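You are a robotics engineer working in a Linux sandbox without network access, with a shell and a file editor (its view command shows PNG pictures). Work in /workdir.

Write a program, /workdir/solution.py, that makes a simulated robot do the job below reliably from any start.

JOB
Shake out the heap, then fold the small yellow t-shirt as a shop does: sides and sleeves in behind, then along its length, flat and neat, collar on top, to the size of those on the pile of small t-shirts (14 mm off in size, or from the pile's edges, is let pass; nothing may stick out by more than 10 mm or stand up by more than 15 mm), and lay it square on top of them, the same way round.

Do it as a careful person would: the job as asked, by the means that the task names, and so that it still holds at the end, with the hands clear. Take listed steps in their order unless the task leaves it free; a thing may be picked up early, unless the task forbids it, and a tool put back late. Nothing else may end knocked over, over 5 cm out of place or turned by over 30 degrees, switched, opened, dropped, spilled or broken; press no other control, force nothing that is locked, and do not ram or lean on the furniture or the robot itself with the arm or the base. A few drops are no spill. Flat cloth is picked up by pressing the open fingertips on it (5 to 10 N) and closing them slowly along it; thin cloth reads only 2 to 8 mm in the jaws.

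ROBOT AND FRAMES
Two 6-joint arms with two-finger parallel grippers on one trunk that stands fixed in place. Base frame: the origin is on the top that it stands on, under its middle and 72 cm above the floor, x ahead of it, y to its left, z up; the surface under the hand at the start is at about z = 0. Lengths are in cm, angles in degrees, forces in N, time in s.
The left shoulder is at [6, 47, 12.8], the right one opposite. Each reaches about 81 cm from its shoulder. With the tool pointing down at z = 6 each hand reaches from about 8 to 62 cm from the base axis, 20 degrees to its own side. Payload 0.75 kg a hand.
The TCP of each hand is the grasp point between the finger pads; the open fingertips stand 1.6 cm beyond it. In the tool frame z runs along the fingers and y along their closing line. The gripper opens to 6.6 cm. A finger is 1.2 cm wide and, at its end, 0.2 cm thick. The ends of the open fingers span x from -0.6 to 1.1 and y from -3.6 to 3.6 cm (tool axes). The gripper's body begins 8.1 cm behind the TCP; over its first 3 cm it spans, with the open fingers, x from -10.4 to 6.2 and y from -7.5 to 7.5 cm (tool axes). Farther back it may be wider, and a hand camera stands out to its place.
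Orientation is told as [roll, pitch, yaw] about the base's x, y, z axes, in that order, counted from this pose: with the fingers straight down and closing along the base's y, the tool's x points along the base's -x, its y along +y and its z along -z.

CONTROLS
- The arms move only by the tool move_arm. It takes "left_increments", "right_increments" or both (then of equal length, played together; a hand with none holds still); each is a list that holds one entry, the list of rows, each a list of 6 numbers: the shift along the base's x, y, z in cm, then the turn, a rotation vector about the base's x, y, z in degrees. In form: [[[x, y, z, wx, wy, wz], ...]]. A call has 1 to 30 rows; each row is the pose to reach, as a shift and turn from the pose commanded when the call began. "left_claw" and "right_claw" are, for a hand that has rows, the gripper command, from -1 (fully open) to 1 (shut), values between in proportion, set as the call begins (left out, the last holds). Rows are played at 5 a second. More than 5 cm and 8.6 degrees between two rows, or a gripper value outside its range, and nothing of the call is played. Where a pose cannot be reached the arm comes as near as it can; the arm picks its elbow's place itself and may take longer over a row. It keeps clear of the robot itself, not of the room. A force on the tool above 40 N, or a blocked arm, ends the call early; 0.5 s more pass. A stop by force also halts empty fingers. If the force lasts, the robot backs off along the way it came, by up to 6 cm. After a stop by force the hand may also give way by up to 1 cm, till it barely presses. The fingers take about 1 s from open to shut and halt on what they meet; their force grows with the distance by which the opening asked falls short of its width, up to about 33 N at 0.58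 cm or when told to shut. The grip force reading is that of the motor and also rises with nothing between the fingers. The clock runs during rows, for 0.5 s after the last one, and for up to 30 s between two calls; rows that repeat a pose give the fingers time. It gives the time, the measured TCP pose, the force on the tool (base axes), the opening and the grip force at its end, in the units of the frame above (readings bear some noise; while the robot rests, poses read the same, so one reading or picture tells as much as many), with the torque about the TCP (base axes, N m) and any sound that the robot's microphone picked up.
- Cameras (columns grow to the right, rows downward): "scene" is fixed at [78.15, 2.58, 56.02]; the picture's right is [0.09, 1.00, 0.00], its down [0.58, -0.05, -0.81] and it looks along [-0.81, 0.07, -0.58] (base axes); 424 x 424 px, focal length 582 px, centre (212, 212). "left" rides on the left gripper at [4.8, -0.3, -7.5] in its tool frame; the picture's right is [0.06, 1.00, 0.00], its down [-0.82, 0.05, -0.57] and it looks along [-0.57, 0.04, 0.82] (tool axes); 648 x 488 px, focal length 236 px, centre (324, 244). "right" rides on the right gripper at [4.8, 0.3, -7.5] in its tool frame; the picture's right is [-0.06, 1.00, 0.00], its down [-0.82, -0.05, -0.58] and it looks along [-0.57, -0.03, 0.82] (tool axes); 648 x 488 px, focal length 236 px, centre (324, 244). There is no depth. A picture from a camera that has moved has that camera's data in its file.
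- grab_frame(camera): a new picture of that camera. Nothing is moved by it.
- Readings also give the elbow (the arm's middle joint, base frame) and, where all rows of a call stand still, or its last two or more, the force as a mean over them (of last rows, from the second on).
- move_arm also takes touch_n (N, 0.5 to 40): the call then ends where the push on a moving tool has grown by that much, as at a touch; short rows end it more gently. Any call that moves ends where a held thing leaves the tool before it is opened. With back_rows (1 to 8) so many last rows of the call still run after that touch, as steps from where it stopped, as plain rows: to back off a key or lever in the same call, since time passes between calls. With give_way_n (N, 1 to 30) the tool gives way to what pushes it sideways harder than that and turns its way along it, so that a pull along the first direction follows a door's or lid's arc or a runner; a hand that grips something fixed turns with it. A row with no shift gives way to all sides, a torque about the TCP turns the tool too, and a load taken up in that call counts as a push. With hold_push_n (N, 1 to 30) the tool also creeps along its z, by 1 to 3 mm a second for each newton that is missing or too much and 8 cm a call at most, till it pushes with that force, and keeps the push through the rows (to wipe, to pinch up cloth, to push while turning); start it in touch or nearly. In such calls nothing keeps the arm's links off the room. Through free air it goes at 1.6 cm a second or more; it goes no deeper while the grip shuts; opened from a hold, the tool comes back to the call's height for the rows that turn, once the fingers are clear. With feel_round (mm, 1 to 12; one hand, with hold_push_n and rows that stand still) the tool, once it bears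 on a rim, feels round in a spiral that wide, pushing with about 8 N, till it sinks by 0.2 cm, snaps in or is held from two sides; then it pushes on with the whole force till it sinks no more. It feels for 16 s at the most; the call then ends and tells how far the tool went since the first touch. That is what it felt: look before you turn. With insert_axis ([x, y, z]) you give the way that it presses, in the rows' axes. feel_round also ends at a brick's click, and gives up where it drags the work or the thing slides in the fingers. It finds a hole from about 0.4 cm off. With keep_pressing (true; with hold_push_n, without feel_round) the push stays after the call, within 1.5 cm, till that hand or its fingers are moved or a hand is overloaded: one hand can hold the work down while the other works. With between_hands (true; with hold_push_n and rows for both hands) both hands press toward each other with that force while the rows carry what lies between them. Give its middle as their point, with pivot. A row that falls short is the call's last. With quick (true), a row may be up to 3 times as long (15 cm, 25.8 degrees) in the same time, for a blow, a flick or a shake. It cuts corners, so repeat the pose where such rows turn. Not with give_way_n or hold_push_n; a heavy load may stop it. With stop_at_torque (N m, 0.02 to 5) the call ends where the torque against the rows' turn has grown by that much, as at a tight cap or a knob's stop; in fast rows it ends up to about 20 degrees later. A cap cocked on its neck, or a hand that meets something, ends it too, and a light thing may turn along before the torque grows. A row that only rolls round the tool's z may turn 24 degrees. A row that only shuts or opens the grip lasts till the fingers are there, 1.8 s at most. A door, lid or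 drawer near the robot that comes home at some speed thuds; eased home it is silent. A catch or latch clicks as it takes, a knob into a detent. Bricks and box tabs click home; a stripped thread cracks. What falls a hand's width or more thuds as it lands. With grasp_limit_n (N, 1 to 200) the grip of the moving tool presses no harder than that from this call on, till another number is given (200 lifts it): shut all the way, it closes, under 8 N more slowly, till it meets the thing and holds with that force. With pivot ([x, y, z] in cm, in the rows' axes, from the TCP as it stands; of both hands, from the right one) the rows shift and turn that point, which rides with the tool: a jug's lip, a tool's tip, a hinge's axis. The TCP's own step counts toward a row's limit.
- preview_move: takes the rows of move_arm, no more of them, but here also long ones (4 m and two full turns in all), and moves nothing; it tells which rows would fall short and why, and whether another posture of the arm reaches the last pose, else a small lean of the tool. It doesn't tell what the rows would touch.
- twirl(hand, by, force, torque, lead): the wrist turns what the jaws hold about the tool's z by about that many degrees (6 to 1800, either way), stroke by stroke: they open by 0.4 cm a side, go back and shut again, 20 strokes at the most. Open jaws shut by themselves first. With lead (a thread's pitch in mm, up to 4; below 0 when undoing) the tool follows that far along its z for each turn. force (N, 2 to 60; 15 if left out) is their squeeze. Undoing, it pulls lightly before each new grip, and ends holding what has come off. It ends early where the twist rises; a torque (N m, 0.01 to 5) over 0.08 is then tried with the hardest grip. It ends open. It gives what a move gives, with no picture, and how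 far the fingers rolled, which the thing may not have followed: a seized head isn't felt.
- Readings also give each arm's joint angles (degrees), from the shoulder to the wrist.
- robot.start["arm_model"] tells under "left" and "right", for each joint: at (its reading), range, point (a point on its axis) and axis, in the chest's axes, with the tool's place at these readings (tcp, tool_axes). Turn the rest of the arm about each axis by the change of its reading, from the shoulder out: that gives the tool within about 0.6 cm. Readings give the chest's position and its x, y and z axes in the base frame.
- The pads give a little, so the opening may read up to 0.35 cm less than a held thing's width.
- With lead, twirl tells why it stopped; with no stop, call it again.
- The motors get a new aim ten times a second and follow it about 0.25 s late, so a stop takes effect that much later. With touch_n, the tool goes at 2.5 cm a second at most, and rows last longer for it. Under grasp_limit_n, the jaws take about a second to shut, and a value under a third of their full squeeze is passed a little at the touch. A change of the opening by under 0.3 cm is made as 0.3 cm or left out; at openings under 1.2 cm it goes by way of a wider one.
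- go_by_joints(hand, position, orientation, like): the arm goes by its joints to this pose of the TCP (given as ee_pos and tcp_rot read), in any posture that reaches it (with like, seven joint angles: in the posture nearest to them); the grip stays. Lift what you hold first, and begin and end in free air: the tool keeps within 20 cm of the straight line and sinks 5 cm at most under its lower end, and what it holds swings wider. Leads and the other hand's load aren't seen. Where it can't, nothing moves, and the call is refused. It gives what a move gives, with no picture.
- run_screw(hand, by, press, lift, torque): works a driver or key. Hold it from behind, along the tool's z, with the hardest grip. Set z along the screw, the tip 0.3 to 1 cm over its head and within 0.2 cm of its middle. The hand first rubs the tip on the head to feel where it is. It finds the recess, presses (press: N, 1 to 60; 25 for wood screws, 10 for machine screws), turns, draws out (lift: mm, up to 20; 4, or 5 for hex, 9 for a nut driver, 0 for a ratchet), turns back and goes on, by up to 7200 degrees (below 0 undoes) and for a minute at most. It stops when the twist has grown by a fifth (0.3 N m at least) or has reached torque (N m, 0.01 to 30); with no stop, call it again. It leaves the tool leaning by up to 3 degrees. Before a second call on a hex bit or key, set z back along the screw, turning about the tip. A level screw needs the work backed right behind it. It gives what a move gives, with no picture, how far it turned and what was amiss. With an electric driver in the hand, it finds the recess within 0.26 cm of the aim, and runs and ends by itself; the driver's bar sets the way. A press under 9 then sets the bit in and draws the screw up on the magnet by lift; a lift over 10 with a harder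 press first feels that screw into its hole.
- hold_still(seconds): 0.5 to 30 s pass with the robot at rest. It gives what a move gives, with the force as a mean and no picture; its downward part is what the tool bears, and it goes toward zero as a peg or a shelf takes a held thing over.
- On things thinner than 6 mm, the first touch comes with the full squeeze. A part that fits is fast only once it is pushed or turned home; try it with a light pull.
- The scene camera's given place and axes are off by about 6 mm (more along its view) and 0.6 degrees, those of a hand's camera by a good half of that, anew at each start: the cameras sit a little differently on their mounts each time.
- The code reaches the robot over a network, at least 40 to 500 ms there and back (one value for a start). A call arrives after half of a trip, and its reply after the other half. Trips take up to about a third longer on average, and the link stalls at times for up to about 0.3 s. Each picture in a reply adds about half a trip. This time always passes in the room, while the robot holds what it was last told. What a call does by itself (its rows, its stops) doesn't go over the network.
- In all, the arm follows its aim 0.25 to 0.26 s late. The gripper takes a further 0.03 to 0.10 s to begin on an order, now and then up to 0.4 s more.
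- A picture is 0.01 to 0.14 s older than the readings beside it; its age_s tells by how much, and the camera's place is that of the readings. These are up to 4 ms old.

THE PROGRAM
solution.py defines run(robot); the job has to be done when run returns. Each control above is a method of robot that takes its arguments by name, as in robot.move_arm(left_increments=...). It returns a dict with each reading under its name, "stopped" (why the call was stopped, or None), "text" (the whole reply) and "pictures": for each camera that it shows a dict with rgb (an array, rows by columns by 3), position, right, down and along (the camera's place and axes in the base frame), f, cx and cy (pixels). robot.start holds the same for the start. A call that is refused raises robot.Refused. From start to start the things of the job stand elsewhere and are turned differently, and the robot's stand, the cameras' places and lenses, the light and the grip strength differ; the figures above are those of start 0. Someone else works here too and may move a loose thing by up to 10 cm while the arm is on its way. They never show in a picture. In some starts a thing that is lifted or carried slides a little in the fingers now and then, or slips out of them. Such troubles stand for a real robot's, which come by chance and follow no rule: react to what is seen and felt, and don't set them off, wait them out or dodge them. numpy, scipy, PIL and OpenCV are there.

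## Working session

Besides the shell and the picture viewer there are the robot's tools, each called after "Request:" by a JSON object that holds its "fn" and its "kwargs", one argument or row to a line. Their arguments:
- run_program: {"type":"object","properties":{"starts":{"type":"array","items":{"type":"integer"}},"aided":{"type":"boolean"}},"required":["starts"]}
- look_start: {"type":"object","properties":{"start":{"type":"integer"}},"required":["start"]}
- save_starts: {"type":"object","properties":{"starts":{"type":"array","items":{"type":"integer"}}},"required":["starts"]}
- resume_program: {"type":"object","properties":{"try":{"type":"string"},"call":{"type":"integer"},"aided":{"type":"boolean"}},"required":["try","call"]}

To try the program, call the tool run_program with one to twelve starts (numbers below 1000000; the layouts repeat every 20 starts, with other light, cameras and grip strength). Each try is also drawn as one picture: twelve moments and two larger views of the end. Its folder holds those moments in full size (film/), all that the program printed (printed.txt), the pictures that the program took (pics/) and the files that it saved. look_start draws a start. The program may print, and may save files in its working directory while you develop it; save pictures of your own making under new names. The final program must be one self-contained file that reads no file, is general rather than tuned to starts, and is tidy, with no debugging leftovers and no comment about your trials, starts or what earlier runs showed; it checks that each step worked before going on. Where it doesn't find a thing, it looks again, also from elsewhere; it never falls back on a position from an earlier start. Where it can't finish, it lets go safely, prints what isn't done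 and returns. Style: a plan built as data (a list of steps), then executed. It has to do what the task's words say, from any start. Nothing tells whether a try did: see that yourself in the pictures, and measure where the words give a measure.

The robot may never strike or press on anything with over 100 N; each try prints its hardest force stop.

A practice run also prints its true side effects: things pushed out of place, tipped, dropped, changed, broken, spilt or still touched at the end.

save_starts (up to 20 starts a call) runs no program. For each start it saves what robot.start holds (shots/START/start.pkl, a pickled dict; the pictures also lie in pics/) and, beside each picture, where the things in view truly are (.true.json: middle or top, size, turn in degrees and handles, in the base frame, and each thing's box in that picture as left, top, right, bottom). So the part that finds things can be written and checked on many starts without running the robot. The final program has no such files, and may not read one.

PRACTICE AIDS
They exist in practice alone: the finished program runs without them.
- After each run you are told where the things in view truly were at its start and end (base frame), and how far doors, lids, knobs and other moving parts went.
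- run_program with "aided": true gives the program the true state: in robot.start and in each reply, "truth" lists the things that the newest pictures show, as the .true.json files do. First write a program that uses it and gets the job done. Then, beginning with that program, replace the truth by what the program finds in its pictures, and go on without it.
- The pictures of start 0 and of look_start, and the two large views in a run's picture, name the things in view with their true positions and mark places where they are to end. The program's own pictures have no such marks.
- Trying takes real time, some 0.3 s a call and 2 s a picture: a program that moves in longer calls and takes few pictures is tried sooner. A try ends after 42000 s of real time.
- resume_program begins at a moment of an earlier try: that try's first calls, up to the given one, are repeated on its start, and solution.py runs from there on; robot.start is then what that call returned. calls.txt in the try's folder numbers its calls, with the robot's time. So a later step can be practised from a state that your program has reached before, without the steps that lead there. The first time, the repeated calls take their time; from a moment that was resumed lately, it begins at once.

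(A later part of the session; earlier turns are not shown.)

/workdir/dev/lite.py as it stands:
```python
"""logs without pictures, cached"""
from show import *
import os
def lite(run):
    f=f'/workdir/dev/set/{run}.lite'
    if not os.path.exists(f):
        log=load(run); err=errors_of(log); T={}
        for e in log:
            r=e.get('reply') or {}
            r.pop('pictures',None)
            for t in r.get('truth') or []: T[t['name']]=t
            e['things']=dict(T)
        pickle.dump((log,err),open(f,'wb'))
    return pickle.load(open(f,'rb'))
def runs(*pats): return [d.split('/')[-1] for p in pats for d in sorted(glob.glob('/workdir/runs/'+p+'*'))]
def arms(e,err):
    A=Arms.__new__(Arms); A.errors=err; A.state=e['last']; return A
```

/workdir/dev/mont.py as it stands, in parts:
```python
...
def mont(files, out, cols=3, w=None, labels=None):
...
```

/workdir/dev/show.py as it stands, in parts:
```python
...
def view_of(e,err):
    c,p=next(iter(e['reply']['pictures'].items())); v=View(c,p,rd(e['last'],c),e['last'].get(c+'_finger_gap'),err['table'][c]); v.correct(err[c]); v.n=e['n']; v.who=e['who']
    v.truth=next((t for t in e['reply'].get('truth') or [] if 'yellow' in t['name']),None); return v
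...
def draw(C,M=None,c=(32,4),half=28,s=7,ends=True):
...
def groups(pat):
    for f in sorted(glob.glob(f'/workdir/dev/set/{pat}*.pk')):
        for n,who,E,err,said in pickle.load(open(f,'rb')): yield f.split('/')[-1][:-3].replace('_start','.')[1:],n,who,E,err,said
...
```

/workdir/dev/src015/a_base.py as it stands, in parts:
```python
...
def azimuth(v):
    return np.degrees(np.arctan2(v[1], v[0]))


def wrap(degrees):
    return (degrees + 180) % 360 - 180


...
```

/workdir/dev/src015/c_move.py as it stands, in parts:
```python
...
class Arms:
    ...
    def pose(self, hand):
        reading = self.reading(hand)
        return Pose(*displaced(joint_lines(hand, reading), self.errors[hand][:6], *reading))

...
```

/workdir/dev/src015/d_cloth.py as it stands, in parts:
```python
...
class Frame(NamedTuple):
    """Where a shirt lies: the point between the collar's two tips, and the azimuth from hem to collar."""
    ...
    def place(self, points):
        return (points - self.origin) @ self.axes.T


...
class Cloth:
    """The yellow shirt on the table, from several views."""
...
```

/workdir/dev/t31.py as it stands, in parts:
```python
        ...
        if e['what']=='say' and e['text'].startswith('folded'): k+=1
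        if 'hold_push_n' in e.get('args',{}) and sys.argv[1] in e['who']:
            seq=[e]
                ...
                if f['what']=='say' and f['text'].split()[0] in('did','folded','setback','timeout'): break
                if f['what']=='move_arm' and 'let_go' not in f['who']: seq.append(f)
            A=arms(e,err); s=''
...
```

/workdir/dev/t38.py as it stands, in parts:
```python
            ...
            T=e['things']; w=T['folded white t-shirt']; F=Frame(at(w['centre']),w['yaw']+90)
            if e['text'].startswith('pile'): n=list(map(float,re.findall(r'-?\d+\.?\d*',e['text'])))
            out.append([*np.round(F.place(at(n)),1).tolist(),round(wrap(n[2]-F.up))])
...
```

View /workdir/view/a.jpg

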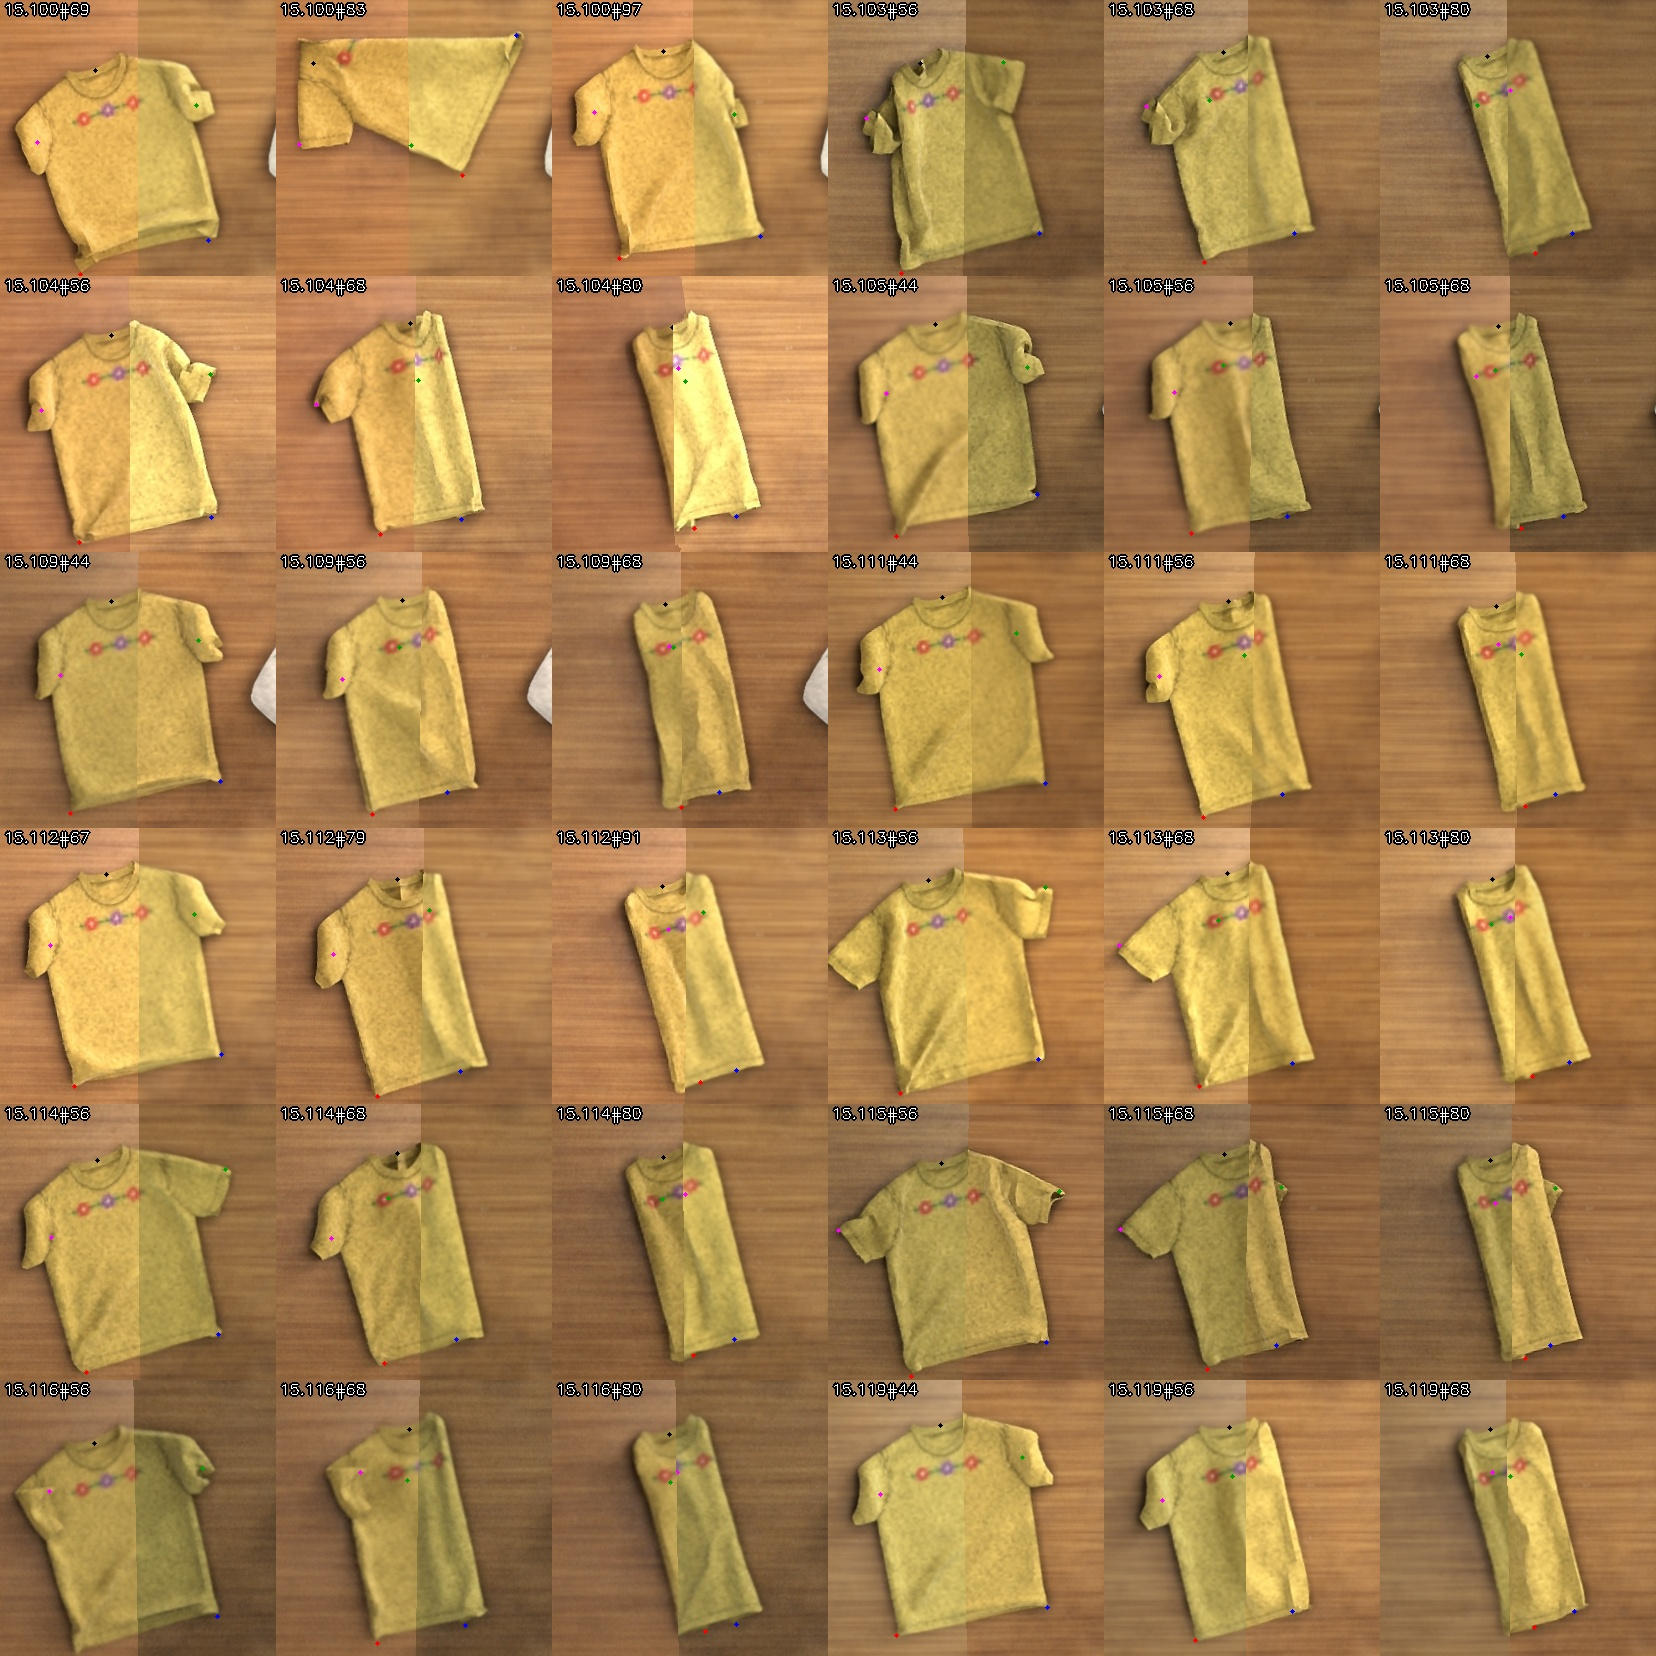

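```bash
cd /workdir/dev; export OMP_NUM_THREADS=1; cat > t47.py <<'E'
"""pinch errors in the strip frame (left, down): aim shift, at hover, low, pinched; gaps of all fold pinches"""
from lite import *
import re
nums=lambda s:[float(x) for x in re.findall(r'-?\d+\.?\d*',s)]
for run in runs(*sys.argv[1:]):
    log,err=lite(run); G={}; out=''; gaps=[]; prev=None
    for e in log:
        if e['what']=='say' and e['text'].startswith('edges'): up=nums(e['text'])[3]; F=Frame(np.zeros(3),up)
        if e['what']=='say' and e['text'].startswith('aim'): v=nums(e['text']); G[e['text'].split()[1]]=np.array(v[:3]),np.array(v[3:6])
        if e['what']=='move_arm':
            if 'hold_push_n' in e['args'] and 'fold_' in e['who']:
                A=arms(e,err); gaps.append([A.gap(h) for h in HANDS])
                if 'onto' in e['who']:
                    B=arms(prev,err)
                    out=' | '.join(' '.join('%4.1f,%4.1f'%tuple(F.place(x)) for x in (G[h][1],B.pose(h).tip-G[h][0]-G[h][1],A.pose(h).tip-B.pose(h).tip)) for h in HANDS)+' skew %.0f'%wrap(azimuth(A.pose('left').tip-A.pose('right').tip)-90-up)
            prev=e
    print(run[1:].replace('_start','.'),out,gaps)
E
python3 t47.py 014 015; cat t31.py | head -30
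```

```text
14.80 -0.2, 0.2 -1.0,-0.1 -0.1, 0.0 |  0.2, 0.0  0.7,-0.2  0.4,-0.0 skew 1 [[0.4, 0.16], [0.44, 0.48], [0.68, 0.64]]
14.83 -0.3, 0.1 -0.9,-0.1 -0.1, 0.0 |  0.3, 0.0  0.6,-0.0  0.5,-0.2 skew 1 [[0.24, 0.31], [0.37, 0.31], [0.61, 0.58]]
14.84 -0.3,-0.2 -0.8, 0.1 -0.2,-0.3 |  0.4, 0.3  0.8,-0.2  0.3, 0.1 skew -4 [[0.39, 0.29], [0.36, 0.26], [0.65, 0.7]]
14.85 -0.3,-0.0 -1.0, 0.2 -0.0,-0.0 |  0.0, 0.1  0.8,-0.2  0.3,-0.0 skew 2 [[0.33, 0.38], [0.4, 0.32], [0.69, 0.7]]
14.89 -0.3,-0.0 -0.9,-0.0 -0.2,-0.0 |  0.2, 0.0  1.1,-0.3  0.5,-0.2 skew 3 [[0.27, 0.31], [0.35, 0.39], [0.82, 0.66]]
14.91 -0.5, 0.1 -1.0,-0.2 -0.3, 0.1 |  0.2,-0.1  0.6,-0.1  0.5, 0.0 skew -0 [[0.0, 0.25], [0.28, 0.34], [0.39, 0.45], [0.7, 0.7]]
14.92 -0.2, 0.1 -0.9, 0.1 -0.2,-0.2 |  0.1, 0.2  0.6, 0.2  0.5,-0.4 skew 0 [[0.38, 0.23], [0.38, 0.34], [0.72, 0.61]]
14.93 -0.3, 0.2 -0.9,-0.0 -0.1, 0.1 |  0.3,-0.1  0.6,-0.1  0.4, 0.0 skew 2 [[0.35, 0.23], [0.39, 0.43], [0.59, 0.7]]
14.94 -0.2,-0.0 -0.7,-0.0 -0.2, 0.1 | -0.2, 0.2  0.4,-0.2  0.3,-0.4 skew 2 [[0.36, 0.2], [0.33, 0.26], [0.68, 0.65]]
14.95 -0.2, 0.0 -0.9, 0.1 -0.2,-0.0 |  0.5,-0.0  0.8, 0.2  0.3,-0.2 skew 0 [[0.42, 0.21], [0.39, 0.24], [0.6, 0.66]]
14.96 -0.3, 0.2 -0.9, 0.0 -0.0,-0.1 | -0.0,-0.1  0.6,-0.1  0.3,-0.1 skew 2 [[0.38, 0.19], [0.38, 0.35], [0.75, 0.67]]
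14.99 -0.3,-0.0 -0.9, 0.1 -0.1, 0.0 |  0.1, 0.1  0.7,-0.3  0.4, 0.0 skew 1 [[0.24, 0.28], [0.4, 0.48], [0.8, 0.64]]
15.100  []
15.103 -0.4, 0.0 -0.8,-0.0 -0.2, 0.0 |  0.3, 0.1  0.5,-0.2  0.5,-0.3 skew 3 [[0.35, 0.34], [0.4, 0.43], [0.75, 0.59]]
15.104 -0.4, 0.3 -0.9,-0.1 -0.3,-0.0 |  0.4, 0.2  0.5,-0.1  0.4,-0.1 skew 2 [[0.36, 0.4], [0.36, 0.44], [0.68, 0.72]]
15.105 -0.5, 0.2 -0.8, 0.1 -0.2, 0.2 |  0.3,-0.1  0.7,-0.2  0.1,-0.5 skew 9 [[0.42, 0.45], [0.36, 0.42], [0.59, 0.67]]
15.109 -0.3,-0.0 -0.9, 0.2 -0.1,-0.2 |  0.2,-0.0  0.6, 0.1  0.4,-0.2 skew 1 [[0.42, 0.38], [0.45, 0.3], [0.72, 0.39]]
15.111 -0.5,-0.1 -0.8, 0.1 -0.2,-0.1 | -0.1,-0.5  0.9,-0.1  0.2,-0.1 skew 4 [[0.28, 0.35], [0.32, 0.49], [0.66, 0.63]]
15.112 -0.2,-0.0 -1.0, 0.1 -0.2, 0.0 |  0.2,-0.2  0.7, 0.3  0.3,-0.4 skew 2 [[0.26, 0.55], [0.38, 0.43], [0.7, 0.79]]
15.113 -0.2, 0.2 -0.8,-0.1 -0.3,-0.2 |  0.5, 0.1  0.9,-0.3  0.2, 0.0 skew 0 [[0.36, 0.3], [0.4, 0.26], [0.73, 0.63]]
15.114 -0.3,-0.0 -1.1,-0.1 -0.1,-0.1 |  0.0, 0.0  0.8,-0.1  0.4,-0.3 skew 0 [[0.23, 0.24], [0.32, 0.29], [0.75, 0.64]]
15.115 -0.2, 0.0 -0.8, 0.0 -0.2,-0.1 |  0.2,-0.0  0.9, 0.0  0.3,-0.2 skew 1 [[0.33, 0.4], [0.39, 0.42], [0.61, 0.69]]
15.116 -0.4, 0.4 -1.2, 0.1 -0.1, 0.1 | -0.0,-0.1  0.5,-0.3  0.5,-0.2 skew 7 [[0.4, 0.48], [0.36, 0.4], [0.64, 0.66]]
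15.119 -0.2,-0.0 -0.8, 0.1 -0.2,-0.1 |  0.3,-0.2  0.6,-0.1  0.5, 0.1 skew 1 [[0.36, 0.46], [0.4, 0.42], [0.59, 0.44]]
"""pinches: gap/force after closing, after test lift, later; lean"""
from lite import *
for run in runs(*sys.argv[2:]):
    log,err=lite(run); k=0
    for i,e in enumerate(log):
        if e['what']=='say' and e['text'].startswith('did'): k=0
        if e['what']=='say' and e['text'].startswith('folded'): k+=1
        if 'hold_push_n' in e.get('args',{}) and sys.argv[1] in e['who']:
            seq=[e]
            for f in log[i+1:]:
                if f['what']=='say' and f['text'].split()[0] in('did','folded','setback','timeout'): break
                if f['what']=='move_arm' and 'let_go' not in f['who']: seq.append(f)
            A=arms(e,err); s=''
            for h in HANDS:
                p=A.pose(h)
                s+=' | %s z%.1f ln%3.0f tilt%3.0f Fz%5.1f '%(h[0],p.tip[2],np.degrees(np.arcsin(p.rot[2,0])),np.degrees(np.arcsin(p.rot[2,1])),e['reply'][h+'_ft_force'][2])+' '.join('%.2f/%2.0f'%(f['reply'][h+'_finger_gap'],f['reply'][h+'_grasp_force']) for f in seq[:3]).ljust(23)
            print(run[1:3],run[9:],'#%3d'%e['n'],e['who'].split('/')[-3][:9],k,s,'LOST' if f.get('text','').startswith('setback') else '')
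```

```bash
cd /workdir/dev; export OMP_NUM_THREADS=1; python3 t40.py 015_start113 014 015 | awk 'NR<9 || NR>44' | cut -c1-150; python3 t41.py | head -16
```

```text
1 look_over              0 [-0.3 -0.1  0.5] [-0.6 -0.4 -0.4  0.2  0.3 -0.4] [-4.7  2.3  1.9  0.  -4.4 -4.8]
4 look_over              0 [ 0.   0.3 -0.1] [ 0.8  0.4 -0.4 -0.9  1.1  0.6] [ 3.   4.6 -5.  -0.   0.4 21. ]
7 look_over              0 [ 0.3 -0.  -0.4] [ 0.8  1.1 -1.  -1.2  1.   1.2] [ -2.   -6.9   4.6   3.   -7.1 -16. ]
10 look_over              0 [ 0.  -0.3  0.1] [ 0.1  1.4 -1.7 -1.1  1.5 -1.1] [  5.5   0.3 -11.7  -3.1  18.6  14.3]
15 e_by_ends/take/take/go 0 [-0.   0.2  0.1] [ 0.2  1.1 -2.2 -0.3  2.6 -0. ] [ 0.   1.4  6.5 -0.  -7.9  0.1]
18 e_by_ends/take/take/go 0 [-0.1  0.2  0.3] [ 0.2  0.6 -1.6 -0.2  2.3  0.1] [ 0.   0.5  0.6  0.  -1.1 -0. ]
20 e_by_ends/take/take/go 1 [-0.6  0.5 -2.5] [-0.   1.9  1.4 -0.  -0.9  0.1] [ 0.  -0.9 -1.8  0.   2.7  0. ]
21 shake_by_ends/carry/go 1 [ 0.1 -0.2 -1.8] [-0.2  0.4  3.3  0.2 -1.4  0.7] [ -2.6  -0.6  -1.5   1.6   4.1 -14.7]
79 heck_folds/survey/park 5 [ 0.4 -0.2 -0.9] [ 0.2  0.2  1.9  0.  -1.1  0.5] [ -1.1   2.  -14.4   1.7  12.8  13.6]
84 h_pile/slide_pile/park 5 [ 0.4 -0.2 -0.8] [ 0.3  0.1  1.8 -0.  -1.1  0.5] [ -1.1   2.  -14.4   1.7  12.8  13.6]
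88 de_pile/find_pile/park 5 [ 0.4 -0.2 -0.7] [ 0.2  0.2  1.5 -0.1 -0.9  0.5] [ -1.1   2.  -14.4   1.7  12.8  13.6]
91 fetch_pile/park        5 [ 0.4 -0.2 -0.7] [ 0.2  0.3  1.5 -0.1 -0.9  0.4] [ -1.1   2.  -14.4   1.7  12.8  13.6]
92 onto_pile/take/take/go 5 [-0.2  0.3 -0.6] [ 0.1  0.3  0.9 -0.6 -0.6  0.9] [-0.7  6.1  0.5 -0.5 -6.6  0.2]
95 onto_pile/take/take/go 5 [-0.1  0.2 -0.3] [ 0.2  0.2  0.4 -0.9 -0.3  0.9] [ 0.   1.   0.5 -0.3 -1.4  0.4]
97 onto_pile/take/take/go 6 [-0.7  0.7 -2. ] [-0.3  1.9  1.1 -0.2 -0.3  0.2] [-0.  -2.  -1.2  0.7  3.2 -0.8]
98 old_onto_pile/carry/go 6 [-0.5  0.  -1.4] [-0.4 -0.2  2.3 -0.1 -0.4  0.3] [ -0.    9.5 -16.3   1.2   6.7  -2. ]
102 old_onto_pile/carry/go 6 [-0.5 -0.3 -2.7] [-0.5  2.3 -0.1  0.2  0.8 -0.1] [ 0.1 -1.1  4.2 -0.3 -2.6  0.4]
104 old_onto_pile/carry/go 6 [-0.3 -0.4 -3.1] [-0.4  2.5  0.3  0.1  0.2 -0.3] [-0.1 -2.6  5.3 -0.3 -4.1  0.5]
106 old_onto_pile/carry/go 6 [-0.6 -0.4 -2.8] [-0.5  2.8 -0.8 -0.8  1.1  0.4] [-3.7 -0.6  4.3  5.8 -3.9 -4.9]
108 old_onto_pile/carry/go 6 [-0.7 -0.2 -0.9] [-0.5  0.8 -0.2 -1.1  0.2  0.2] [-3.2  1.7  1.7  9.5 -0.9 -8.1]
110 old_onto_pile/carry/go 6 [-0.3  0.4 -1.2] [-0.1  0.3  1.3 -0.5 -0.5 -0. ] [-3.4  4.1 -2.3  5.8  3.  -4.9]
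112 fold_onto_pile/let_go  6 [-0.3  0.4 -3.3] [-0.2  2.   1.7 -0.  -0.4 -0.3] [-0.5 -3.2 -1.  -3.6  3.7  2.8]
113 ile/measure_stack/park 6 [-0.2  0.3 -0.7] [-0.  -0.7  2.2  0.6 -0.3  0.3] [ 11.7   2.7 -10.7  -4.5  13.8   9.3]
124 ile/measure_stack/park 6 [-0.2  0.3 -0.6] [ 0.  -0.6  1.9  0.5 -0.2  0.2] [ 11.7   2.7 -10.7  -4.5  13.8   9.3]
127 n_pile/slide_pile/park 6 [-0.2  0.3 -0.6] [ 0.  -0.6  1.9  0.5 -0.1  0.2] [ 11.7   2.7 -10.7  -4.5  13.8   9.3]
131 de_pile/find_pile/park 6 [-0.1  0.3 -0.6] [ 0.  -0.5  1.8  0.5 -0.1  0.2] [ 11.7   2.7 -10.7  -4.5  13.8   9.3]
134 ort/measure_stack/park 6 [-0.1  0.3 -0.6] [ 0.1 -0.5  1.8  0.5 -0.1  0.3] [ 11.7   2.7 -10.7  -4.5  13.8   9.3]
left 0.3 [ 0.04  0.52  0.22  0.04 -0.01  0.08] sd [0.2  0.27 0.54] -> [0.17 0.22 0.34] lay [0.16 0.19 0.68] [0.16 0.17 0.36]
left 0.3 [ 0.05  0.62  0.26  0.06  0.04  0.09  2.01 -0.8   0.84  1.48 -1.98 -0.91
  0.84] sd [0.2  0.27 0.54] -> [0.13 0.14 0.25] lay [0.16 0.19 0.68] [0.16 0.12 0.29]
left 0.6 [0.04 0.56 0.26 0.05 0.03 0.1 ] sd [0.2  0.27 0.54] -> [0.18 0.23 0.32] lay [0.16 0.19 0.68] [0.17 0.17 0.32]
left 0.6 [ 0.05  0.71  0.3   0.04  0.05  0.12  1.58 -0.33  2.24  2.28 -1.44 -0.44
  0.48] sd [0.2  0.27 0.54] -> [0.12 0.13 0.19] lay [0.16 0.19 0.68] [0.16 0.11 0.22]
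left 1.0 [0.04 0.56 0.3  0.06 0.09 0.11] sd [0.2  0.27 0.54] -> [0.19 0.24 0.33] lay [0.16 0.19 0.68] [0.17 0.17 0.33]
left 1.0 [ 0.06  0.77  0.35  0.05  0.09  0.15  1.61 -0.33  3.2   3.13 -1.45 -0.35
  0.51] sd [0.2  0.27 0.54] -> [0.12 0.13 0.17] lay [0.16 0.19 0.68] [0.16 0.11 0.18]
left 1.6 [0.04 0.58 0.32 0.05 0.1  0.13] sd [0.2  0.27 0.54] -> [0.2  0.26 0.37] lay [0.16 0.19 0.68] [0.17 0.17 0.38]
left 1.6 [ 0.05  0.89  0.4   0.06  0.12  0.17  1.7  -1.27  3.19  3.6  -1.06 -0.66
  1.53] sd [0.2  0.27 0.54] -> [0.13 0.13 0.2 ] lay [0.16 0.19 0.68] [0.16 0.1  0.25]
right 0.3 [-0.05  0.66  0.49 -0.02  0.3   0.03] sd [0.21 0.36 0.62] -> [0.18 0.28 0.26] lay [0.13 0.16 0.36] [0.18 0.15 0.33]
right 0.3 [ 0.    0.68  0.5   0.08  0.32  0.06  0.44  0.73  1.52  1.73  0.37  0.36
 -0.33] sd [0.21 0.36 0.62] -> [0.11 0.12 0.17] lay [0.13 0.16 0.36] [0.1  0.13 0.19]
right 0.6 [-0.04  0.69  0.46 -0.04  0.27  0.03] sd [0.21 0.36 0.62] -> [0.17 0.27 0.26] lay [0.13 0.16 0.36] [0.17 0.15 0.33]Traceback (most recent call last):
  File "/workdir/dev/t40.py", line 24, in <module>
    p=d['path']; k=np.flatnonzero(norm(np.diff(p,axis=0))>1e-6)[-1]
                   ~~~~~~~~~~~~~~~~~~~~~~~~~~~~~~~~~~~~~~~~~~~~^^^^
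IndexError: index -1 is out of bounds for axis 0 with size 0
```

```bash
cd /workdir/dev; export OMP_NUM_THREADS=1; cat > t48.py <<'E'
"""all shake-out surveys of some runs"""
from show import *
ims=[];labs=[]
for pat in sys.argv[1:]:
  for name,n,who,E,err,said in groups(pat):
    if 'survey' in who and 'shake_out' in who:
        ims.append(draw(Cloth([view_of(e,err) for e in E]),None,(29,7),26,6,True)); labs.append(f'{name}#{n}')
mont(ims,'/workdir/view/a.jpg',6,300,labs)
E
python3 t48.py 015_start100 014_start84 014_start95 015_start103 015_start116
```

```text
(no output)
```

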